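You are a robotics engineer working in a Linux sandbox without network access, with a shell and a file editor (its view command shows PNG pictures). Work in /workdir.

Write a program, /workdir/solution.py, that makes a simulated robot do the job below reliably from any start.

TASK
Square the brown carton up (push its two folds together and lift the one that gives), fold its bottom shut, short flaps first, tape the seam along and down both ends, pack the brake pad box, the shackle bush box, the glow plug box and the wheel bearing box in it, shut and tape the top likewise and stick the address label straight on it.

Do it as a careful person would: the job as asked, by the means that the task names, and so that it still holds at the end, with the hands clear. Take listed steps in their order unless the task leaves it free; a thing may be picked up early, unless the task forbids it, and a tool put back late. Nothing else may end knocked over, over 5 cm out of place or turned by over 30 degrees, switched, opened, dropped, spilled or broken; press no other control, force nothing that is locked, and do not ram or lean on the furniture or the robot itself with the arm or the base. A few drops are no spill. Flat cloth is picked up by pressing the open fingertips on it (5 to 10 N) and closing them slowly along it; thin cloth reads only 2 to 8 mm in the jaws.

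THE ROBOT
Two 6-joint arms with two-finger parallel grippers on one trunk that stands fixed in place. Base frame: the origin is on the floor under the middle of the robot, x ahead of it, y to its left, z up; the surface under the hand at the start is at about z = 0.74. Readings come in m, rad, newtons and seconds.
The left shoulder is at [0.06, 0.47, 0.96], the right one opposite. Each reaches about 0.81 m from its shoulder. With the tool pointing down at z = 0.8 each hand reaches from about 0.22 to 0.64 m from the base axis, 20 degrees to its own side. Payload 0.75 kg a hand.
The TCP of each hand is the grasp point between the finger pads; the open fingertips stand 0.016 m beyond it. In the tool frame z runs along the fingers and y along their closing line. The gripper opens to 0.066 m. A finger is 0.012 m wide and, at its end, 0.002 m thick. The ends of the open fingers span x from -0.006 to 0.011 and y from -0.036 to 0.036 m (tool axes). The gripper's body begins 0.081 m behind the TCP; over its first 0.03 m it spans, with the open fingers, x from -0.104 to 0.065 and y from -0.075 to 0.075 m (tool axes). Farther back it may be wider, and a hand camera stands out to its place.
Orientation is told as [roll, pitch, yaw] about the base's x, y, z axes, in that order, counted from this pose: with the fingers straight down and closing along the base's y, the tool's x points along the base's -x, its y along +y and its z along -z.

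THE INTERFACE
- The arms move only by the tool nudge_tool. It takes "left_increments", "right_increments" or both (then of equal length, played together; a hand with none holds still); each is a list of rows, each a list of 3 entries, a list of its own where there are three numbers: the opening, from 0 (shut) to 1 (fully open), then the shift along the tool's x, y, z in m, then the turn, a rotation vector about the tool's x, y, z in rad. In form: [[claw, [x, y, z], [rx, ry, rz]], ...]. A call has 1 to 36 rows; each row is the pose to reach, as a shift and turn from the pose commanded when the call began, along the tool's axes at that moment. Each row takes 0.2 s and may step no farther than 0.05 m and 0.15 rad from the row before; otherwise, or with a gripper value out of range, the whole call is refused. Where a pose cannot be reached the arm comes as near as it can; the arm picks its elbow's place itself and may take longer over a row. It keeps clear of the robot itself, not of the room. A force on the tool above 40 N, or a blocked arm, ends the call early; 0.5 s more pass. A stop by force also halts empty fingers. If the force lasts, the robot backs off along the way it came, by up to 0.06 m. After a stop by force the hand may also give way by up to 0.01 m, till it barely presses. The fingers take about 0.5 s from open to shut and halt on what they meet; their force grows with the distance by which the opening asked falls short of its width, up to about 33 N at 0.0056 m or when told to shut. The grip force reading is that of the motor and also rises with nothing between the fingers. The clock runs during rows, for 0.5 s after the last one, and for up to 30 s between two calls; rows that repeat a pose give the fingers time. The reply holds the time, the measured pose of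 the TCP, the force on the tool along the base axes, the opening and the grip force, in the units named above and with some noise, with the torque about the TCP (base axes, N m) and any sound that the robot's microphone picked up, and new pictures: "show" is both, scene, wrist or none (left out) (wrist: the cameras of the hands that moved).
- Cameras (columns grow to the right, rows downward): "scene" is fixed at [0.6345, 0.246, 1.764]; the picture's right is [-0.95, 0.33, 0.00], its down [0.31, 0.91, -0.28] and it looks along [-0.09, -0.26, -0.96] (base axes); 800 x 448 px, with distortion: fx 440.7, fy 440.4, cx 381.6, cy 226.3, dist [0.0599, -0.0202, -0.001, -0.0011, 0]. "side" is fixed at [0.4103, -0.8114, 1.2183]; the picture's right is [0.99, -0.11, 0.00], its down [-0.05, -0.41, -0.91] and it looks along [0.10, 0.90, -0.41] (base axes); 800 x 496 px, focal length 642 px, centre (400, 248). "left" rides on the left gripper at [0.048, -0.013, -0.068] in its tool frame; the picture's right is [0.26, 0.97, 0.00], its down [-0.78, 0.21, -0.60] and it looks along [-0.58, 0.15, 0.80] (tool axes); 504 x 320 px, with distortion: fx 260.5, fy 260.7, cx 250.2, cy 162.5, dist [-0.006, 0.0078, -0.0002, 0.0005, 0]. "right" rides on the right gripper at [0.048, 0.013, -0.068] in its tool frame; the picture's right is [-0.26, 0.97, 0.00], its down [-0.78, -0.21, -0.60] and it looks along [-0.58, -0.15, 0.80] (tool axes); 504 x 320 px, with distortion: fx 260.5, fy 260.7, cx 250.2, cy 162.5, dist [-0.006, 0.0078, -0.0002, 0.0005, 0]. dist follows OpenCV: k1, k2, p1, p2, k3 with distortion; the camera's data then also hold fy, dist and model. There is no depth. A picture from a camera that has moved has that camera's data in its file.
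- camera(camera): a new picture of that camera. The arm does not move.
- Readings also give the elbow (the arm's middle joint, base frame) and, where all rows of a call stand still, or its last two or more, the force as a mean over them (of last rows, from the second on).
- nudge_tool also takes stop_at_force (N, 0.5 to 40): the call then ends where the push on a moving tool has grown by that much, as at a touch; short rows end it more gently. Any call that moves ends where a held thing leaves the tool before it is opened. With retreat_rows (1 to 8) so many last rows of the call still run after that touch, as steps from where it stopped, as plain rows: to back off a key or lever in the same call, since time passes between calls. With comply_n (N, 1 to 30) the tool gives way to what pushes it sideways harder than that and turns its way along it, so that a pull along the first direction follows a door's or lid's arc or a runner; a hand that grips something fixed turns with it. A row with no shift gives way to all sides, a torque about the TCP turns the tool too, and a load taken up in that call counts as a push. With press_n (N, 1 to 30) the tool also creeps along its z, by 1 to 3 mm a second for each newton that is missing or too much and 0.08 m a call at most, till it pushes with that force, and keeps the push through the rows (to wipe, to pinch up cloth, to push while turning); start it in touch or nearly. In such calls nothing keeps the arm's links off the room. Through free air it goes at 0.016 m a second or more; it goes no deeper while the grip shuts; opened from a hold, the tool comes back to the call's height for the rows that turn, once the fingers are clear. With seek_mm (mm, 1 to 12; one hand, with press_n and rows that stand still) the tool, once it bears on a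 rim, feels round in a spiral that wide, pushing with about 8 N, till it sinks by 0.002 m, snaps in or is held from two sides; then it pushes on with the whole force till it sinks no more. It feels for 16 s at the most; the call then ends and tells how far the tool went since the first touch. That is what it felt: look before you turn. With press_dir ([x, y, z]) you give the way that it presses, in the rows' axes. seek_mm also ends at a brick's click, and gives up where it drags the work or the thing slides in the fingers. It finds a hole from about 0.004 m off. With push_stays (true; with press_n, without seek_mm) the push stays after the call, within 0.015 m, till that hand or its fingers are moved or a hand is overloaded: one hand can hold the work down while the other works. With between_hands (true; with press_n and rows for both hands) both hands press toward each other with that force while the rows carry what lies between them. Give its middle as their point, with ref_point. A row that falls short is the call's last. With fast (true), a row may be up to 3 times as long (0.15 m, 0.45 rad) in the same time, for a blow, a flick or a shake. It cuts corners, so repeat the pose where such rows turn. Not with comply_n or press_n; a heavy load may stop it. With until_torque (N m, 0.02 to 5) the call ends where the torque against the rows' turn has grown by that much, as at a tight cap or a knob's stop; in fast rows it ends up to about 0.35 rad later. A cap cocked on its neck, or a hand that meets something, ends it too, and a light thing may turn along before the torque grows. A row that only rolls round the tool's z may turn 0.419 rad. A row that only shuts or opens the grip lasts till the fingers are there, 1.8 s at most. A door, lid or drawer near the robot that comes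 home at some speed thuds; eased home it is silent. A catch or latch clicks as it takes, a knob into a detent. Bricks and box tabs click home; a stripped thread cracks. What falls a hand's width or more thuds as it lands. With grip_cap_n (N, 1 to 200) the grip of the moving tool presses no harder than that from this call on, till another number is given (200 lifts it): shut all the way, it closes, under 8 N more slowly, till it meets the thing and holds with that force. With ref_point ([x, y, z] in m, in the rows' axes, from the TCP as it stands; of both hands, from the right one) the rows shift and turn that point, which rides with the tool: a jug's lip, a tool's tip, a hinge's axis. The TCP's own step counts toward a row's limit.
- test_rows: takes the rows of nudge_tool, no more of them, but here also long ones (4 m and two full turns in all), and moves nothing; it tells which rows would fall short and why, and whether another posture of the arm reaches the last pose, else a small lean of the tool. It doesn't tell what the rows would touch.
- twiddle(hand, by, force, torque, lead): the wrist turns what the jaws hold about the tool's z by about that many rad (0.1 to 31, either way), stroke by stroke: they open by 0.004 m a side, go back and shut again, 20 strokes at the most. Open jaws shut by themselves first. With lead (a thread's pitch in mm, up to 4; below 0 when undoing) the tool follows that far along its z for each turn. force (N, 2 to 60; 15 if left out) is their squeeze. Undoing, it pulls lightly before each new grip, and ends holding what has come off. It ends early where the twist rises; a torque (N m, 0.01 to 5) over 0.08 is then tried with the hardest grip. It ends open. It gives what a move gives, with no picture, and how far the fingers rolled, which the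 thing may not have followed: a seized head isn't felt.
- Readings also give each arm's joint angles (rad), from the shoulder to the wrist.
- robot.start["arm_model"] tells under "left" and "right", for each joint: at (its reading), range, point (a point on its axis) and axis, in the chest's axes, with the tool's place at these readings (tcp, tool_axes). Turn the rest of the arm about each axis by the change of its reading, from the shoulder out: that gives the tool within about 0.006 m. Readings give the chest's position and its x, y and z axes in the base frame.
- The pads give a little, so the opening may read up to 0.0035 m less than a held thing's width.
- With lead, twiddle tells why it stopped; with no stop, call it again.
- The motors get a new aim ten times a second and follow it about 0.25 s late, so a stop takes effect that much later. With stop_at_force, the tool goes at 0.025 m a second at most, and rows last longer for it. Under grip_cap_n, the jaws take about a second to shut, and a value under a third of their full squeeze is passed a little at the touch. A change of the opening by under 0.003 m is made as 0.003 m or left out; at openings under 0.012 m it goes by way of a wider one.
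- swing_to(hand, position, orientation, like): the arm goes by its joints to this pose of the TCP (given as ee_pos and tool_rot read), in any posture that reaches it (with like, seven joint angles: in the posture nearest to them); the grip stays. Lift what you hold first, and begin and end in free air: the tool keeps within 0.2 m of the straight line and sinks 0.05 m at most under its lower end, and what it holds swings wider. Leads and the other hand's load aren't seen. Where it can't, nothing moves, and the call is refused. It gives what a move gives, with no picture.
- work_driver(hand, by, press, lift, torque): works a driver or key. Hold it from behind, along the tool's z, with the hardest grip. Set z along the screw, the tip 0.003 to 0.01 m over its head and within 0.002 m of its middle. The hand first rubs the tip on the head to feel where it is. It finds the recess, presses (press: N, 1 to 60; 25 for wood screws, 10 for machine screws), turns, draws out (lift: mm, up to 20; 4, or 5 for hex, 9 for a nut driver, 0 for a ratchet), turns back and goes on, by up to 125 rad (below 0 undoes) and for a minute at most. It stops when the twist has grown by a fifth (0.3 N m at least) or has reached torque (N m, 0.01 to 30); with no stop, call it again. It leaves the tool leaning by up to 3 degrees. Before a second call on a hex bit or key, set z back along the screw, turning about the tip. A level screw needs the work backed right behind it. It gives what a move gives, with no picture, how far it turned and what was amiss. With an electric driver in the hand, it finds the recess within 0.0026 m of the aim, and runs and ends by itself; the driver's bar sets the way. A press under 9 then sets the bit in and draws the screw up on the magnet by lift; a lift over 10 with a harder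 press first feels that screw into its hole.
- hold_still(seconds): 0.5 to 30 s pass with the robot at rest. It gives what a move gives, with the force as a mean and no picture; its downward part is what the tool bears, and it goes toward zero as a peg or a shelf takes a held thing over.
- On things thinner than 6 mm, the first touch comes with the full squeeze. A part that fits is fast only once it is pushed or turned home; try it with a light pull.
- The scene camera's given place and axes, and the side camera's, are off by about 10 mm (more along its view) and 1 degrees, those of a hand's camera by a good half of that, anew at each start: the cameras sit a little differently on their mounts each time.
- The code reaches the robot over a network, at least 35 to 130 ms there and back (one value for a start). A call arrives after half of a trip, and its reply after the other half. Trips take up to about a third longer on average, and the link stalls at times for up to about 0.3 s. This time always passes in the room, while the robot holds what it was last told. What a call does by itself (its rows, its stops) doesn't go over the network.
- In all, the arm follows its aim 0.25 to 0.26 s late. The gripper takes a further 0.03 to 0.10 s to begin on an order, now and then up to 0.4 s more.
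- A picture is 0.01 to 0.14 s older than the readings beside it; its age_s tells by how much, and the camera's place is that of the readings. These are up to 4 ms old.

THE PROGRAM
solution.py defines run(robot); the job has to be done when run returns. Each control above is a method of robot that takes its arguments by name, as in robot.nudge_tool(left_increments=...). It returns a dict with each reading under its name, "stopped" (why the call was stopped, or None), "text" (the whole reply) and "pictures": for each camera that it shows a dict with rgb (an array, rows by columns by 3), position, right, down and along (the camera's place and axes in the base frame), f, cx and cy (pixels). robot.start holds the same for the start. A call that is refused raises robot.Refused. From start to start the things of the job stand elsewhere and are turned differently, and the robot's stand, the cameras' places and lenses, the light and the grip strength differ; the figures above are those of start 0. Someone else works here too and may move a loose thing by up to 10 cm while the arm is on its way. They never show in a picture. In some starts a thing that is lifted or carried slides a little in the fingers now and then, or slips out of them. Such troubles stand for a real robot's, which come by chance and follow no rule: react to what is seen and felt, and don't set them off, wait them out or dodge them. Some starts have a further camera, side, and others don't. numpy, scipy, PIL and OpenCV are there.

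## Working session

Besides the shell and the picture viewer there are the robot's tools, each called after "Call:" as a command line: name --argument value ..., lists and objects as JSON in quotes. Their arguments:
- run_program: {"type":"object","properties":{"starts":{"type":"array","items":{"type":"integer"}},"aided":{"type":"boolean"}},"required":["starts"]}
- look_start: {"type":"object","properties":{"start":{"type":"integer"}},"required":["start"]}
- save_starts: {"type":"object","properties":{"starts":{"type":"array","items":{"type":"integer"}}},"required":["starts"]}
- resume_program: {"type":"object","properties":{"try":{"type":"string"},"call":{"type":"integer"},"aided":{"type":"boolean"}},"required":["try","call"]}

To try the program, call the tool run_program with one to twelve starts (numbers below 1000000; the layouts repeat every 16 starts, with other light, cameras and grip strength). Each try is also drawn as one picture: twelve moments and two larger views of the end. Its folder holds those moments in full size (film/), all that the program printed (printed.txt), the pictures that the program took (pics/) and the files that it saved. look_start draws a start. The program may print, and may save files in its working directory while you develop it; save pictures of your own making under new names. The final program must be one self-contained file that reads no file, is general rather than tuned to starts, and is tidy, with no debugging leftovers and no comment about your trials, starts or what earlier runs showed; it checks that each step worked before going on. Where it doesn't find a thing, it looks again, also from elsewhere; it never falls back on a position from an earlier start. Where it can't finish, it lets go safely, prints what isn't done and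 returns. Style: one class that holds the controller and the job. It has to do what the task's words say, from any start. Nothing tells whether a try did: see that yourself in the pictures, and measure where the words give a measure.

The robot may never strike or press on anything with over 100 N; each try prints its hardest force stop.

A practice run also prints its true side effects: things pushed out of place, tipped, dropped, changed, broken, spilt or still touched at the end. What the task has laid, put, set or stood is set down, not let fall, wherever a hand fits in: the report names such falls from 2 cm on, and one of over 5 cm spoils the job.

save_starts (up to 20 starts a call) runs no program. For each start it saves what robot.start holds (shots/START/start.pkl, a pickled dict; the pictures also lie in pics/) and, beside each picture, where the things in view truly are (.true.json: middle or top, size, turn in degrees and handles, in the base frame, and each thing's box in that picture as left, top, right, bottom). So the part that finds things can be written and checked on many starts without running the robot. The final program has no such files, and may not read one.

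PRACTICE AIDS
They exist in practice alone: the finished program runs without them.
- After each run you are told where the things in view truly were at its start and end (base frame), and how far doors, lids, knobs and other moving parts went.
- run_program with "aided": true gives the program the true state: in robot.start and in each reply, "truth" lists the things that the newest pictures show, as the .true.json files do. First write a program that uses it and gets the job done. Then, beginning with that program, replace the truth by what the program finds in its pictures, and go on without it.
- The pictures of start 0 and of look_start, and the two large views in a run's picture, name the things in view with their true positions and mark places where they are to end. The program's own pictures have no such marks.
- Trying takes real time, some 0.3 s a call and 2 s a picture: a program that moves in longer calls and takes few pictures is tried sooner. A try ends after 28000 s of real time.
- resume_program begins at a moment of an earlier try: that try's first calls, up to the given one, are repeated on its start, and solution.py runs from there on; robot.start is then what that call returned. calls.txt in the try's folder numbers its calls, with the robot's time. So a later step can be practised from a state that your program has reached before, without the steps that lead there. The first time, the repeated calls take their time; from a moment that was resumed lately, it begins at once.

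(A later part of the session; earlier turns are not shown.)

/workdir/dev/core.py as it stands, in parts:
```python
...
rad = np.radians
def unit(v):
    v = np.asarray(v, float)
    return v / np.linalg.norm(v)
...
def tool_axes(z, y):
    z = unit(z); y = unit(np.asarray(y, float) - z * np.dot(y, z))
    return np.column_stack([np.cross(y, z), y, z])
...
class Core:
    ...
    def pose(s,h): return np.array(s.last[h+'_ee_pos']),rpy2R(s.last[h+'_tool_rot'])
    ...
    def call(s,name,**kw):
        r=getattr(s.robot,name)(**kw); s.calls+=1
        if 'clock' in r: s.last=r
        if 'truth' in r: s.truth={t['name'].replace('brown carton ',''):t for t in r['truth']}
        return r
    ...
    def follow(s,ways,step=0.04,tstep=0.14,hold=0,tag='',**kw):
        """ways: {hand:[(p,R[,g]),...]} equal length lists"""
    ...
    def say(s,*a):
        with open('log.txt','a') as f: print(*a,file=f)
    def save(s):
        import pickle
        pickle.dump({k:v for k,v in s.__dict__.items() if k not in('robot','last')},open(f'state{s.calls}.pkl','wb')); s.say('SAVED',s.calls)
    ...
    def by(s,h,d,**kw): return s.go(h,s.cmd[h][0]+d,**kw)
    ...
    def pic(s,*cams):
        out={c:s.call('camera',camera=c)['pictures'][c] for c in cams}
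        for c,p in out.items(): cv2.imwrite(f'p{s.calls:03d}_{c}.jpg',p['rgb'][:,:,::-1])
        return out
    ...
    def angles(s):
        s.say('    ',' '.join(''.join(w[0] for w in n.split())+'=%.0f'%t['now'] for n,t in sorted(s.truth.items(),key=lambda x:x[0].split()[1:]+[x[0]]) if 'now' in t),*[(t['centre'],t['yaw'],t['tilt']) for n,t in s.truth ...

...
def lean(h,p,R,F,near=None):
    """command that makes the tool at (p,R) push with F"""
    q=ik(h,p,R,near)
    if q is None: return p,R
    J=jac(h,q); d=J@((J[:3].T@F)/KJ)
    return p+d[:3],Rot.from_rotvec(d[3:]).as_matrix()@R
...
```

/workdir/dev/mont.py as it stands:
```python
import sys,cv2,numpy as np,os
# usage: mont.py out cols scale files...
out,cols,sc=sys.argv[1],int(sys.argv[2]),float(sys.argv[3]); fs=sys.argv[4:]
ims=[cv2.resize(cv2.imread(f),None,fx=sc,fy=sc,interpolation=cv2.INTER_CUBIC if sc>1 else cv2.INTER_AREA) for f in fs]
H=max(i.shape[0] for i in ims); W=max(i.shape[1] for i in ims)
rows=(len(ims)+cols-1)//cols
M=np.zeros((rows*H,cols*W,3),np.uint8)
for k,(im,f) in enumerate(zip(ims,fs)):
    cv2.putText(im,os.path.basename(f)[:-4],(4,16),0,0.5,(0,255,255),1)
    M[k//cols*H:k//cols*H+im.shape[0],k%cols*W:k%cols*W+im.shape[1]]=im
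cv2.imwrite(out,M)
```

```bash
cd /workdir; R=$(ls -d runs/* | tail -1); cat $R/log.txt | sed 's/np.float64//g; s/o0.0659//g' | cut -c1-150; python3 dev/mont.py v/m.png 3 0.6 $(ls $R/p*.jpg | tail -6)
```

```text
23 t31  l:[0.463, 0.095, 0.775] e[26, 39, -9] F[-7, 20, 3]  r:[0.434, -0.222, 0.793] e[14, -31, -13] F[4, -14, -3] 
     bbf=0 fbf=0 lbf=-0 rbf=-0 ltf=0 rtf=-0 bw=173 lw=7 rw=7 ([0.462, 0.012, 0.742], -93.0, 0)
25 t32  l:[0.464, 0.095, 0.774] e[15, 20, -5] F[2, 9, 1]  r:[0.43, -0.219, 0.812] e[5, -19, -11] F[1, -8, -4] 
     bbf=0 fbf=0 lbf=0 rbf=-0 ltf=0 rtf=-0 bw=169 lw=11 rw=11 ([0.462, 0.011, 0.745], -94.0, 2)
27 t35  l:[0.471, 0.123, 0.766] e[14, 9, 2] F[7, 0, 4] o0.0000 r:[0.431, -0.221, 0.812] e[2, -15, -10] F[0, -6, -3] 
     bbf=0 fbf=0 lbf=-0 rbf=-0 ltf=0 rtf=-0 bw=178 lw=2 rw=2 ([0.465, 0.011, 0.751], -95.0, 5)
29 t38  l:[0.471, 0.126, 0.765] e[12, 9, 2] F[3, 3, 7] o0.0000 r:[0.439, -0.21, 0.858] e[9, -30, -13] F[-1, -13, -2] 
     bbf=0 fbf=0 lbf=-0 rbf=-0 ltf=0 rtf=-0 bw=178 lw=2 rw=2 ([0.467, 0.016, 0.765], -93.0, 12)
SAVED 30
31 t40  l:[0.481, 0.109, 0.77] e[22, 28, 9] F[-8, 18, 16] o0.0000 r:[0.436, -0.206, 0.891] e[5, -22, -13] F[-1, -10, -1] 
     bbf=0 fbf=0 lbf=0 rbf=-0 ltf=0 rtf=-0 bw=178 lw=2 rw=2 ([0.47, 0.013, 0.775], -95.0, 18)
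33 t42  l:[0.516, 0.075, 0.771] e[0, 0, 0] F[-2, 2, 1] o0.0000 r:[0.456, -0.24, 0.924] e[0, 0, 0] F[-1, -1, 0]  stopped in row 11 (left hand): the arm
     bbf=0 fbf=-0 lbf=0 rbf=-0 ftf=0 ltf=0 bw=178 lw=2 rw=2 ([0.501, -0.029, 0.742], -98.0, 0)
SAVED 34
35 t44  r:[0.455, -0.266, 0.941] e[1, 4, -3] F[5, 1, -2] 
     fbf=-0 lbf=0 rbf=-0 ftf=0 ltf=0 bw=178 lw=2 rw=2 ([0.501, -0.029, 0.742], -98.0, 0)
37 t47  r:[0.45, -0.307, 0.968] e[-1, 2, -6] F[0, 0, -4] 
     fbf=-0 lbf=0 rbf=-0 ftf=0 ltf=0 lw=2 rw=2 ([0.501, -0.029, 0.742], -98.0, 0)
     fbf=-0 lbf=0 rbf=-0 ftf=0 ltf=0 lw=2 rw=2 ([0.501, -0.029, 0.742], -98.0, 0)
SAVED 40
```

View /workdir/v/m.png

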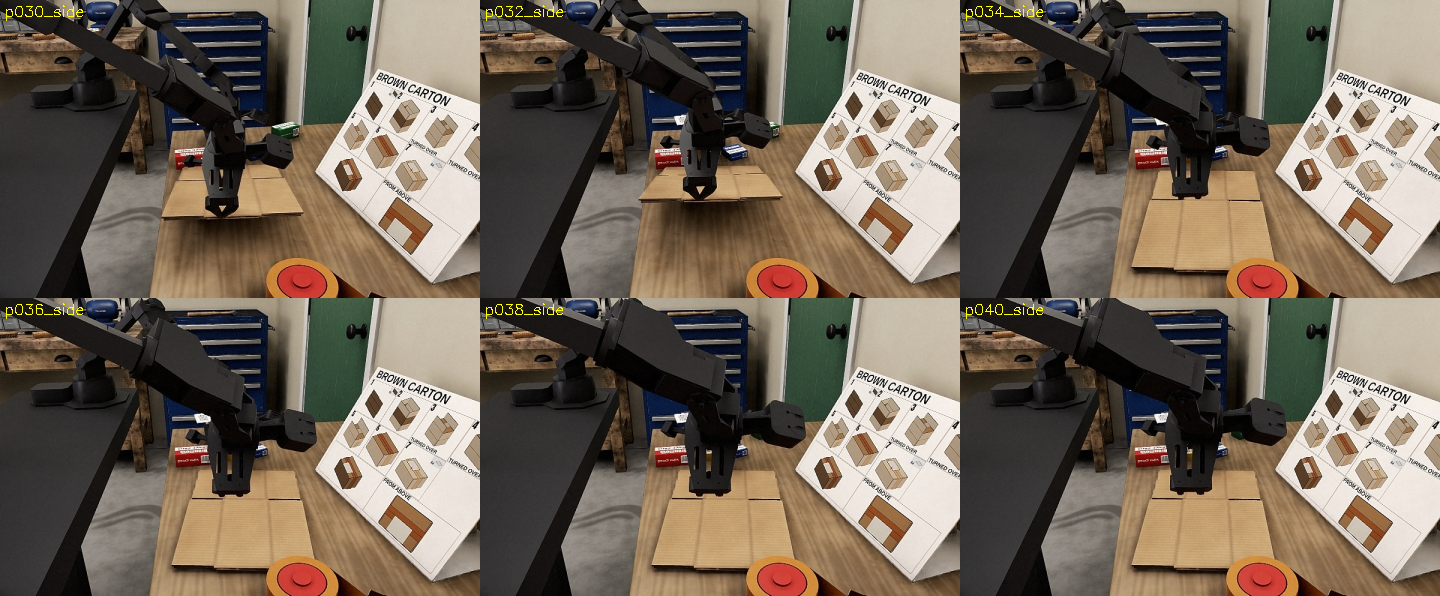

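```bash
cd /workdir; cat > solution.py <<'E'
import sys; sys.path.insert(0,'/workdir/dev')
from core import *
def run(robot):
    b=Core(robot); b.pic('side')
    t=b.truth['left wall']; v=-np.array(t['axis']); v[2]=0; v=unit(v); u=np.cross(Z,v)
    LF=np.array(t['pivot'])+0.15*u; LF[2]=0.74; RF=LF-0.37*u
    T={'left':np.array([0,0.033,0.016]),'right':np.array([0,0.002,0.016])}
    def tip(h): p,R=b.pose(h); return (p+R@T[h])
    def both(l,r,F,tl,gl,tr):
        RL=tool_axes(-Z*np.cos(rad(tl))-u*np.sin(rad(tl)),u); RR=tool_axes(-Z*np.cos(rad(tr))+u*np.sin(rad(tr)),u); d=unit(l-r)
        return (*lean('left',l-RL@[0,0.033*gl,0.016],RL,-F*d),gl),(*lean('right',r-RR@T['right'],RR,F*d),0)
    def do(*ps,step=0.01,pic=True):
        w=[both(*p) for p in ps]; b.follow({'left':[x[0] for x in w],'right':[x[1] for x in w]},step=step,hold=2)
        if pic: b.pic('side'); b.angles()
    do((LF+0.012*u+0.08*Z,RF-0.012*u+0.08*Z,0,22,1,8),(LF+0.012*u+0.01*Z,RF-0.012*u+0.01*Z,0,22,1,8),step=0.04,pic=False)
    do((LF+0.012*u-0.007*Z,RF-0.012*u-0.005*Z,0,22,1,8),pic=False)
    b.say(tip('left'),tip('right')); zl=tip('left')[2]-0.74; zr=tip('right')[2]-0.74
    do((LF+(zl-0.005)*Z,RF-0.005*u+(zr-0.003)*Z,7,22,1,8),pic=False)
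    l0=tip('left'); r0=tip('right'); b.say(l0-LF,r0-RF)
    def arc(th,F,sh,tl,gl,tr=8): return (l0-sh*u-0.001*Z,r0-sh*u+0.15*(u*(1-np.cos(rad(th)))+Z*(np.sin(rad(th))-0.035)),F,tl,gl,tr)
    do(arc(2,14,0,22,1),arc(10,15,0,22,1))
    if b.truth['left wall']['now']<4:
        do(arc(12,21,0,22,1))
        if b.truth['left wall']['now']<4: return
    do(arc(16,12,0,22,1)); b.save()
    do(arc(16,12,0.02,28,1),arc(20,12,0.03,35,1),arc(28,9,0.04,42,1))
    do(*[arc(30,8,0.04,42,g) for g in np.linspace(1,0,12)]); b.save()
    do(arc(40,6,0.05,42,0),arc(50,5,0.06,42,0),arc(60,4,0.07,42,0))
    do(arc(70,4,0.08,42,0,4),arc(80,3,0.09,42,0,2),arc(90,3,0.1,42,0,0))
    b.save()
    b.by('right',-0.03*u,step=0.005); b.pic('side'); b.angles()
    b.by('right',-0.05*u+0.03*Z,step=0.005); b.pic('side'); b.angles()
    b.call('hold_still',seconds=10); b.pic('side'); b.angles()
    b.save()
E
```

```text
(no output)
```

Call:
run_program --starts '[14,12]' --aided true

```text
start 14: the program ran to its end; ended at 11 s after 8 calls; force stops 0; side effects: carton is still touched; picture: runs/012_start14/film.png
truly, at the start (base frame, m): brown carton middle [0.47, -0.059, 0.742], turned -86.0 degrees; brake pad box middle [0.408, 0.119, 0.759], turned -162.0 degrees; brown carton inside top [0.425, -0.062, 0.818], turned -86.0 degrees; shackle bush box middle [0.544, 0.29, 0.76], turned 110.0 degrees; glow plug box middle [0.61, 0.189, 0.752], turned 166.0 degrees; wheel bearing box middle [0.556, 0.106, 0.751], turned -83.0 degrees; address label middle [0.362, 0.27, 0.815], turned -79.0 degrees; label feeder middle [0.388, 0.276, 0.777], turned -79.0 degrees; brown carton left bottom flap middle [0.383, -0.029, 0.748], turned to 0.0 degrees (shut 90.0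, open 0.0); brown carton front bottom flap middle [0.381, -0.064, 0.742], turned to 0.0 degrees (shut 90.0, open 0.0); brown carton back bottom flap middle [0.391, -0.214, 0.751], turned to 0.0 degrees (shut 90.0, open 0.0); brown carton left wall middle [0.467, -0.024, 0.748], turned to 2.0 degrees (shut 90.0, open 0.0); brown carton right bottom flap middle [0.397, -0.249, 0.744], turned to -0.0 degrees (shut 90.0, open 0.0); brown carton back wall middle [0.479, -0.208, 0.751], turned to 178.0 degrees (shut 90.0, open 0.0); brown carton right wall middle [0.481, -0.244, 0.744], turned to 2.0 degrees (shut 90.0, open 0.0); brown carton left top flap middle [0.552, -0.018, 0.748], turned to 0.0 degrees (shut 90.0, open 0.0)
truly, at the end (base frame, m): brown carton middle [0.469, -0.065, 0.746], turned -86.0 degrees; brake pad box middle [0.408, 0.119, 0.759], turned -162.0 degrees; brown carton inside top [0.424, -0.065, 0.823], turned -86.0 degrees; shackle bush box middle [0.544, 0.29, 0.76], turned 110.0 degrees; glow plug box middle [0.61, 0.189, 0.752], turned 166.0 degrees; wheel bearing box middle [0.556, 0.106, 0.751], turned -83.0 degrees; address label middle [0.362, 0.27, 0.815], turned -79.0 degrees; brown carton left wall middle [0.466, -0.03, 0.751], turned to 2.0 degrees (shut 90.0, open 0.0); brown carton right wall middle [0.481, -0.25, 0.756], turned to 2.0 degrees (shut 90.0, open 0.0); red tape gun middle [0.459, -0.431, 0.769], turned 2.0 degrees; brown carton left top flap middle [0.551, -0.024, 0.751], turned to 0.0 degrees (shut 90.0, open 0.0); brown carton left bottom flap middle [0.381, -0.035, 0.751], turned to 0.0 degrees (shut 90.0, open 0.0); brown carton back wall middle [0.478, -0.214, 0.761], turned to 178.0 degrees (shut 90.0,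 open 0.0); brown carton right bottom flap middle [0.396, -0.255, 0.756], turned to -0.0 degrees (shut 90.0, open 0.0); brown carton front top flap middle [0.557, -0.059, 0.746], turned to 0.0 degrees (shut 90.0, open 0.0); brown carton front bottom flap middle [0.38, -0.071, 0.746], turned to 0.0 degrees (shut 90.0, open 0.0)
truly, parts that move: brown carton left bottom flap turns from 90 (shut) to 0 (open) degrees: 0 at the start, 0 to 0 on the way, 0 at the end; brown carton front bottom flap turns from 90 (shut) to 0 (open) degrees: 0 at the start, 0 to 0 on the way, 0 at the end; brown carton back bottom flap turns from 90 (shut) to 0 (open) degrees: 0 at the start, 0 to 0 on the way, 0 at the end; brown carton left wall turns from 90 (shut) to 0 (open) degrees: 2 at the start, 2 to 2 on the way, 2 at the end; brown carton right bottom flap turns from 90 (shut) to 0 (open) degrees: -0 at the start, -0 to -0 on the way, -0 at the end; brown carton back wall turns from 90 (shut) to 0 (open) degrees: 178 at the start, 178 to 178 on the way, 178 at the end; brown carton right wall turns from 90 (shut) to 0 (open) degrees: 2 at the start, 2 to 2 on the way, 2 at the end; brown carton left top flap turns from 90 (shut) to 0 (open) degrees: 0 at the start, 0 to 0 on the way, 0 at the end

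start 12: the program ran to its end; ended at 11 s after 8 calls; force stops 0; side effects: carton is still touched; carton back is still touched; picture: runs/012_start12/film.png
truly, at the start (base frame, m): brown carton middle [0.455, -0.025, 0.742], turned -90.0 degrees; brake pad box middle [0.33, 0.177, 0.759], turned -94.0 degrees; brown carton inside top [0.41, -0.025, 0.818], turned -90.0 degrees; shackle bush box middle [0.678, 0.224, 0.76], turned 68.0 degrees; glow plug box middle [0.415, 0.177, 0.752], turned -91.0 degrees; wheel bearing box middle [0.542, 0.268, 0.751], turned 94.0 degrees; address label middle [0.39, 0.317, 0.815], turned -90.0 degrees; brown carton front bottom flap middle [0.366, -0.025, 0.742], turned to 0.0 degrees (shut 90.0, open 0.0); brown carton left bottom flap middle [0.37, 0.01, 0.748], turned to 0.0 degrees (shut 90.0, open 0.0); brown carton back bottom flap middle [0.366, -0.175, 0.751], turned to 0.0 degrees (shut 90.0, open 0.0); brown carton left wall middle [0.455, 0.01, 0.748], turned to 2.0 degrees (shut 90.0, open 0.0); brown carton back wall middle [0.455, -0.175, 0.751], turned to 178.0 degrees (shut 90.0, open 0.0); brown carton right bottom flap middle [0.37, -0.21, 0.744], turned to -0.0 degrees (shut 90.0, open 0.0); brown carton right wall middle [0.455, -0.21, 0.744], turned to 2.0 degrees (shut 90.0, open 0.0); brown carton left top flap middle [0.54, 0.01, 0.748], turned to 0.0 degrees (shut 90.0, open 0.0); brown carton front top flap middle [0.544, -0.025, 0.742], turned to 0.0 degrees (shut 90.0, open 0.0)
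truly, at the end (base frame, m): brown carton middle [0.457, -0.024, 0.747], turned -91.0 degrees; brake pad box middle [0.33, 0.177, 0.759], turned -94.0 degrees; brown carton inside top [0.412, -0.02, 0.824], turned -91.0 degrees; shackle bush box middle [0.678, 0.224, 0.76], turned 68.0 degrees; glow plug box middle [0.415, 0.177, 0.752], turned -91.0 degrees; wheel bearing box middle [0.542, 0.268, 0.751], turned 94.0 degrees; address label middle [0.39, 0.317, 0.815], turned -90.0 degrees; brown carton left wall middle [0.457, 0.011, 0.752], turned to 2.0 degrees (shut 90.0, open 0.0); brown carton right wall middle [0.455, -0.209, 0.759], turned to 2.0 degrees (shut 90.0, open 0.0); brown carton left bottom flap middle [0.372, 0.012, 0.752], turned to 0.0 degrees (shut 90.0, open 0.0); brown carton left top flap middle [0.542, 0.01, 0.752], turned to 0.0 degrees (shut 90.0, open 0.0); red tape gun middle [0.459, -0.389, 0.769], turned 0.0 degrees; brown carton back wall middle [0.455, -0.174, 0.764], turned to 178.0 degrees (shut 90.0, open 0.0); brown carton right bottom flap middle [0.37, -0.208, 0.759], turned to -0.0 degrees (shut 90.0, open 0.0); brown carton front bottom flap middle [0.368, -0.023, 0.747], turned to 0.0 degrees (shut 90.0, open 0.0); brown carton front top flap middle [0.546, -0.025, 0.747], turned to 0.0 degrees (shut 90.0, open 0.0)
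truly, parts that move: brown carton front bottom flap turns from 90 (shut) to 0 (open) degrees: 0 at the start, 0 to 0 on the way, 0 at the end; brown carton left bottom flap turns from 90 (shut) to 0 (open) degrees: 0 at the start, 0 to 0 on the way, 0 at the end; brown carton back bottom flap turns from 90 (shut) to 0 (open) degrees: 0 at the start, 0 to 0 on the way, 0 at the end; brown carton left wall turns from 90 (shut) to 0 (open) degrees: 2 at the start, 2 to 2 on the way, 2 at the end; brown carton back wall turns from 90 (shut) to 0 (open) degrees: 178 at the start, 178 to 178 on the way, 178 at the end; brown carton right bottom flap turns from 90 (shut) to 0 (open) degrees: -0 at the start, -0 to -0 on the way, -0 at the end; brown carton right wall turns from 90 (shut) to 0 (open) degrees: 2 at the start, 2 to 2 on the way, 2 at the end; brown carton left top flap turns from 90 (shut) to 0 (open) degrees: 0 at the start, 0 to 0 on the way, 0 at the end
```

```bash
cd /workdir; for R in $(ls -d runs/* | tail -2); do echo $R; cat $R/log.txt | sed 's/np.float64//g; s/o0.0659//g; s/o0.0000//g; s/...=-*0 //g' | cut -c1-150; done
```

```text
runs/012_start12
2 t3  l:[0.453, 0.067, 0.78] e[-2, -6, 3] F[-2, 1, 2] o0.0661 r:[0.453, -0.296, 0.77] e[-2, 6, 4] F[-1, 0, 5] 
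3 t5  l:[0.454, 0.067, 0.767] e[-1, -5, 7] F[0, 1, 6] o0.0658 r:[0.452, -0.294, 0.754] e[-3, 7, 3] F[-3, 0, 3] 
[0.45387054 0.09136623 0.7400797 ] [ 0.45195349 -0.2894694   0.73839621]
4 t6  l:[0.457, 0.063, 0.767] e[14, 22, -1] F[-11, 18, 9] o0.0661 r:[0.452, -0.289, 0.753] e[1, -12, 0] F[-7, -10, 4] 
[ 0.00130686  0.00283776 -0.00017319] [-0.00289081  0.00043035 -0.00230367]
5 t9  l:[0.456, 0.063, 0.767] e[27, 42, -11] F[-8, 22, 3] o0.0661 r:[0.449, -0.289, 0.765] e[7, -40, -13] F[-1, -17, -4] 
     bw=178 lw=2 rw=2 ([0.456, -0.025, 0.745], -91.0, 2)
7 t10  l:[0.457, 0.063, 0.767] e[38, 58, -17] F[-10, 32, 4] o0.0661 r:[0.451, -0.288, 0.771] e[13, -56, -14] F[-1, -25, -2] 
     bw=178 lw=2 rw=2 ([0.457, -0.024, 0.747], -91.0, 3)
runs/012_start14
2 t4  l:[0.468, 0.039, 0.78] e[4, 1, 3] F[1, -1, 3] o0.0660 r:[0.489, -0.33, 0.772] e[3, 5, 7] F[1, 1, 2] 
3 t5  l:[0.468, 0.04, 0.77] e[4, 1, 9] F[-9, 9, 13] o0.0660 r:[0.489, -0.33, 0.756] e[3, 5, 5] F[1, 0, 5] 
[0.46615105 0.06421441 0.74235168] [ 0.48847345 -0.3255284   0.74050957]
4 t7  l:[0.463, 0.021, 0.77] e[12, 14, 0] F[-7, 12, 4] o0.0660 r:[0.488, -0.329, 0.756] e[7, -22, 2] F[-1, -10, 6] 
[-0.00110479 -0.00525147  0.00290303] [ 0.0031443  -0.00622133  0.00070953]
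5 t9  l:[0.464, 0.021, 0.77] e[29, 41, -13] F[-8, 22, 2] o0.0660 r:[0.483, -0.328, 0.764] e[6, -46, -15] F[2, -17, -3] 
     bw=178 lw=2 rw=2 ([0.467, -0.065, 0.744], -86.0, 1)
7 t11  l:[0.466, 0.021, 0.77] e[0, 0, 0] F[1, 0, 0] o0.0660 r:[0.485, -0.329, 0.771] e[0, 0, 0] F[1, -1, 0]  stopped in row 5 (right hand): the arm wa
     bw=178 lw=2 rw=2 ([0.469, -0.065, 0.746], -86.0, 2)
```

```bash
cd /workdir; ls; ls dev runs; cat dev/core.py; cat solution.py
```

```text
dev
pics
runs
shots
solution.py
start0
v
dev:
__pycache__
base0.py
core.py
mont.py

runs:
002_start0
003_start0
004_start0
005_start0
006_start0
007_start0
008_start0
009_start0
010_start0
011_start0
012_start12
012_start14
import numpy as np, cv2
from scipy.spatial.transform import Rotation as Rot

HANDS = ("left", "right")
DOWN = np.diag([-1.0, 1.0, -1.0])
LINK_TO_TOOL = np.array([[0.0, 0, 1], [0, 1, 0], [-1, 0, 0]])
X, Y, Z = np.eye(3)
rad = np.radians
def unit(v):
    v = np.asarray(v, float)
    return v / np.linalg.norm(v)
def turn(axis, angle):
    return Rot.from_rotvec(unit(axis) * angle).as_matrix()
def rotvec(R):
    return Rot.from_matrix(R).as_rotvec()
def tool_axes(z, y):
    z = unit(z); y = unit(np.asarray(y, float) - z * np.dot(y, z))
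    return np.column_stack([np.cross(y, z), y, z])
def rpy2R(r): return Rot.from_euler('xyz', r).as_matrix() @ DOWN
def R2rpy(R): return Rot.from_matrix(R @ DOWN).as_euler('xyz')
def Rx(a): c,s=np.cos(a),np.sin(a); return np.array([[1,0,0],[0,c,-s],[0,s,c]])
def Ry(a): c,s=np.cos(a),np.sin(a); return np.array([[c,0,s],[0,1,0],[-s,0,c]])
def Rz(a): c,s=np.cos(a),np.sin(a); return np.array([[c,-s,0],[s,c,0],[0,0,1]])
SH={'left':np.array([0.06,0.47,0.96]),'right':np.array([0.06,-0.47,0.96])}
LO=np.array([-3.054,-1.815,0.035,-3.054,-1.8326,-3.054]); HI=np.array([3.054,1.2217,3.1067,3.054,2.199,3.054])
def sgn(h): return np.array([-1,1,1,-1,1,-1.]) if h=='left' else np.ones(6)
def q6(q7): return np.delete(np.array(q7,float),2)
def fk(h,q,full=False):
    a=q*sgn(h); R=Rz(a[0])@Ry(a[1]); e=SH[h]+R@[0.06,0,0.3]; R=R@Ry(a[2]-np.pi/2); w=e+R@[0.3,0,0]
    R=R@Rx(a[3])@Ry(a[4])@Rx(a[5])@LINK_TO_TOOL
    return (w+0.1997*R[:,2],R,e,w) if full else (w+0.1997*R[:,2],R)
def ik_all(h,p,R):
    w=p-0.1997*R[:,2]-SH[h]; a0=np.arctan2(w[1],w[0]); r=np.hypot(w[0],w[1]); d=np.hypot(r,w[2]); L1=np.hypot(0.06,0.3); L2=0.3
    if d>L1+L2-1e-4: return []
    A=np.arccos((L1*L1+d*d-L2*L2)/(2*L1*d)); B=np.arccos((L1*L1+L2*L2-d*d)/(2*L1*L2))
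    lean=np.arctan2(r,w[2])-A; a1=lean-np.arctan2(0.06,0.3); a2=np.pi-B+np.arctan2(0.06,0.3)
    M=(Rz(a0)@Ry(a1+a2-np.pi/2)).T@R@LINK_TO_TOOL.T
    out=[]
    for s in (1,-1):
        a4=s*np.arccos(np.clip(M[0,0],-1,1)); a3=np.arctan2(s*M[1,0],-s*M[2,0]); a5=np.arctan2(s*M[0,1],s*M[0,2])
        out.append(np.array([a0,a1,a2,a3,a4,a5])*sgn(h))
    return out
def margin(q): return min((q-LO).min(),(HI-q).min())
def ik(h,p,R,near=None):
    S=[q for q in ik_all(h,np.array(p,float),R) if margin(q)>0]
    if not S: return None
    near=np.array([0,0,0,0,1,0]) if near is None else near
    return min(S,key=lambda q:np.abs(q-near)[3:].sum())

class Core:
    def __init__(s,robot):
        s.robot=robot; s.last=robot.start; s.calls=0
        s.cmd={h:s.pose(h) for h in HANDS}; s.grip={h:1.0 for h in HANDS}; s.truth={}
    def pose(s,h): return np.array(s.last[h+'_ee_pos']),rpy2R(s.last[h+'_tool_rot'])
    def joints(s,h): return q6(s.last[h+'_joint angles'])
    def force(s,h): return np.array(s.last[h+'_ft_force'])
    def call(s,name,**kw):
        r=getattr(s.robot,name)(**kw); s.calls+=1
        if 'clock' in r: s.last=r
        if 'truth' in r: s.truth={t['name'].replace('brown carton ',''):t for t in r['truth']}
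        return r
    def notes(s): return [l for l in s.last['text'].split('\n') if not l.startswith(('left_','right_','chest','clock','left joints','right joints','stops so'))]
    def follow(s,ways,step=0.04,tstep=0.14,hold=0,tag='',**kw):
        """ways: {hand:[(p,R[,g]),...]} equal length lists"""
        hs=list(ways); cur={h:s.cmd[h] for h in hs}; g={h:s.grip[h] for h in hs}; rows={h:[] for h in hs}
        for k in range(len(ways[hs[0]])):
            n=1; seg={}
            for h in hs:
                w=ways[h][k]; p=cur[h][0] if w[0] is None else np.array(w[0],float); R=cur[h][1] if w[1] is None else w[1]
                if len(w)>2 and w[2] is not None: g[h]=w[2]
                rv=rotvec(R@cur[h][1].T); seg[h]=(p,R,rv)
                n=max(n,int(np.ceil(np.linalg.norm(p-cur[h][0])/step-1e-6)),int(np.ceil(np.linalg.norm(rv)/tstep-1e-6)))
            for h in hs:
                p,R,rv=seg[h]
                for i in range(1,n+1): rows[h].append((cur[h][0]+(p-cur[h][0])*i/n,Rot.from_rotvec(rv*i/n).as_matrix()@cur[h][1],g[h]))
                cur[h]=(p,R)
        for h in hs: rows[h]+=[rows[h][-1]]*hold
        N=len(rows[hs[0]]); i=0
        while i<N:
            j=min(N,i+36)
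            for h in hs:
                for k in range(i,j):
                    if np.linalg.norm(rotvec(s.cmd[h][1].T@rows[h][k][1]))>2.9: j=k; break
            args=dict(kw)
            if j<N: args.pop('show',None)
            for h in hs:
                p0,Ra=s.cmd[h]
                args[h+'_increments']=[[float(gg),[float(x) for x in Ra.T@(p-p0)],[float(x) for x in rotvec(Ra.T@R)]] for p,R,gg in rows[h][i:j]]
            r=s.call('nudge_tool',**args)
            bad=r['stopped'] or 'out of reach' in r['text']
            for h in hs:
                pm,Rm=s.pose(h)
                if bad and 'measured one' in r['text']: s.cmd[h]=(pm,Rm)
                elif bad:
                    P=[s.cmd[h]]+[x[:2] for x in rows[h][i:j]]; best=None
                    for a,b in zip(P[:-1],P[1:]):
                        d=b[0]-a[0]; t=np.clip(np.dot(pm-a[0],d)/max(d@d,1e-12),0,1); c=a[0]+t*d
                        e=np.linalg.norm(c-pm)+0.1*np.linalg.norm(rotvec(Rm@b[1].T))
                        if best is None or e<best[0]: best=(e,c,Rot.from_rotvec(rotvec(b[1]@a[1].T)*t).as_matrix()@a[1])
                    s.cmd[h]=best[1:]
                else: s.cmd[h]=rows[h][j-1][:2]
                s.grip[h]=rows[h][j-1][2]
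                if 'press_n' in kw and not bad:
                    d=s.cmd[h][1]@np.array(kw.get('press_dir',Z),float); s.cmd[h]=(s.cmd[h][0]+d*(np.dot(pm-s.cmd[h][0],d)+kw['press_n']/1500),s.cmd[h][1])
            i=j
            if bad: break
        s.report(hs,tag)
        return s.last
    def report(s,hs,tag=''):
        o=f'{s.calls} t{s.last["clock"]:.0f} {tag}'
        for h in hs:
            pm,Rm=s.pose(h); o+=f' {h[0]}:{np.round(pm,3).tolist()} e{np.round((pm-s.cmd[h][0])*1000).astype(int).tolist()} F{np.round(s.force(h)).astype(int).tolist()} o{s.last[h+"_opening"]:.4f}'
        n=s.notes()
        s.say(o,*[x[:110] for x in n])
        import pickle
        with open('log.pkl','ab') as f: pickle.dump((s.calls,tag,dict(s.cmd),{k:v for k,v in s.last.items() if k not in('pictures','text')}),f)
    def say(s,*a):
        with open('log.txt','a') as f: print(*a,file=f)
    def save(s):
        import pickle
        pickle.dump({k:v for k,v in s.__dict__.items() if k not in('robot','last')},open(f'state{s.calls}.pkl','wb')); s.say('SAVED',s.calls)
    def load(s,run,n):
        import pickle,glob
        s.__dict__.update(pickle.load(open(glob.glob(f'/workdir/runs/{run}*/state{n}.pkl')[0],'rb'))); s.calls=n
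    def go(s,h,p=None,R=None,g=None,**kw): return s.follow({h:[(p,R,g)]},**kw)
    def by(s,h,d,**kw): return s.go(h,s.cmd[h][0]+d,**kw)
    def swing(s,h,p,R,like=None):
        kw={}
        if like is None: like=ik(h,p,R)
        if like is not None: kw['like']=[float(x) for x in np.insert(like,2,0)]
        s.call('swing_to',hand=h,position=[float(x) for x in p],orientation=[float(x) for x in R2rpy(R)],**kw)
        s.cmd[h]=(np.array(p,float),R); s.report([h],'swing q'+str(np.round(s.joints(h),2).tolist()))
    def settle(s,h,p,R=None,n=2,tol=0.0012):
        for _ in range(n):
            pm,Rm=s.pose(h)
            if np.linalg.norm(pm-p)<tol: break
            s.go(h,s.cmd[h][0]+(p-pm),None if R is None else R@Rm.T@s.cmd[h][1])
    def pic(s,*cams):
        out={c:s.call('camera',camera=c)['pictures'][c] for c in cams}
        for c,p in out.items(): cv2.imwrite(f'p{s.calls:03d}_{c}.jpg',p['rgb'][:,:,::-1])
        return out
    def tell(s,*keys):
        for n,t in s.truth.items():
            if any(k in n for k in keys) or not keys:
                s.say('   ',n,t.get('centre',t.get('top')),*[f'{k}={t[k]}' for k in ('now','yaw','tilt') if k in t])
    def angles(s):
        s.say('    ',' '.join(''.join(w[0] for w in n.split())+'=%.0f'%t['now'] for n,t in sorted(s.truth.items(),key=lambda x:x[0].split()[1:]+[x[0]]) if 'now' in t),*[(t['centre'],t['yaw'],t['tilt']) for n,t in s.truth.items() if n=='brown carton'])

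def jac(h,q):
    p,R=fk(h,q); J=np.zeros((6,6))
    for i in range(6):
        d=np.zeros(6); d[i]=1e-5; p2,R2=fk(h,q+d); J[:3,i]=(p2-p)/1e-5; J[3:,i]=rotvec(R2@R.T)/1e-5
    return J
def readlog(run):
    import pickle,glob
    out=[]
    with open(glob.glob(f'/workdir/runs/{run}*/log.pkl')[0],'rb') as f:
        while True:
            try: out.append(pickle.load(f))
            except EOFError: return out
KJ=np.array([75.,250,220,50,110,15])
def lean(h,p,R,F,near=None):
    """command that makes the tool at (p,R) push with F"""
    q=ik(h,p,R,near)
    if q is None: return p,R
    J=jac(h,q); d=J@((J[:3].T@F)/KJ)
    return p+d[:3],Rot.from_rotvec(d[3:]).as_matrix()@R
def fromlog(b,run,n):
    e=[x for x in readlog(run) if x[0]<=n][-1]; b.cmd=e[2]; b.calls=n
    for h in HANDS: b.grip[h]=0.0 if b.last[h+'_gripper_force']>8 else min(1,b.last[h+'_opening']/0.0659)
import sys; sys.path.insert(0,'/workdir/dev')
from core import *
def run(robot):
    b=Core(robot); b.pic('side')
    t=b.truth['left wall']; v=-np.array(t['axis']); v[2]=0; v=unit(v); u=np.cross(Z,v)
    LF=np.array(t['pivot'])+0.15*u; LF[2]=0.74; RF=LF-0.37*u
    T={'left':np.array([0,0.033,0.016]),'right':np.array([0,0.002,0.016])}
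    def tip(h): p,R=b.pose(h); return (p+R@T[h])
    def both(l,r,F,tl,gl,tr):
        RL=tool_axes(-Z*np.cos(rad(tl))-u*np.sin(rad(tl)),u); RR=tool_axes(-Z*np.cos(rad(tr))+u*np.sin(rad(tr)),u); d=unit(l-r)
        return (*lean('left',l-RL@[0,0.033*gl,0.016],RL,-F*d),gl),(*lean('right',r-RR@T['right'],RR,F*d),0)
    def do(*ps,step=0.01,pic=True):
        w=[both(*p) for p in ps]; b.follow({'left':[x[0] for x in w],'right':[x[1] for x in w]},step=step,hold=2)
        if pic: b.pic('side'); b.angles()
    do((LF+0.012*u+0.08*Z,RF-0.012*u+0.08*Z,0,22,1,8),(LF+0.012*u+0.01*Z,RF-0.012*u+0.01*Z,0,22,1,8),step=0.04,pic=False)
    do((LF+0.012*u-0.007*Z,RF-0.012*u-0.005*Z,0,22,1,8),pic=False)
    b.say(tip('left'),tip('right')); zl=tip('left')[2]-0.74; zr=tip('right')[2]-0.74
    do((LF+(zl-0.005)*Z,RF-0.005*u+(zr-0.003)*Z,7,22,1,8),pic=False)
    l0=tip('left'); r0=tip('right'); b.say(l0-LF,r0-RF)
    def arc(th,F,sh,tl,gl,tr=8): return (l0-sh*u-0.001*Z,r0-sh*u+0.15*(u*(1-np.cos(rad(th)))+Z*(np.sin(rad(th))-0.035)),F,tl,gl,tr)
    do(arc(2,14,0,22,1),arc(10,15,0,22,1))
    if b.truth['left wall']['now']<4:
        do(arc(12,21,0,22,1))
        if b.truth['left wall']['now']<4: return
    do(arc(16,12,0,22,1)); b.save()
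    do(arc(16,12,0.02,28,1),arc(20,12,0.03,35,1),arc(28,9,0.04,42,1))
    do(*[arc(30,8,0.04,42,g) for g in np.linspace(1,0,12)]); b.save()
    do(arc(40,6,0.05,42,0),arc(50,5,0.06,42,0),arc(60,4,0.07,42,0))
    do(arc(70,4,0.08,42,0,4),arc(80,3,0.09,42,0,2),arc(90,3,0.1,42,0,0))
    b.save()
    b.by('right',-0.03*u,step=0.005); b.pic('side'); b.angles()
    b.by('right',-0.05*u+0.03*Z,step=0.005); b.pic('side'); b.angles()
    b.call('hold_still',seconds=10); b.pic('side'); b.angles()
    b.save()
```

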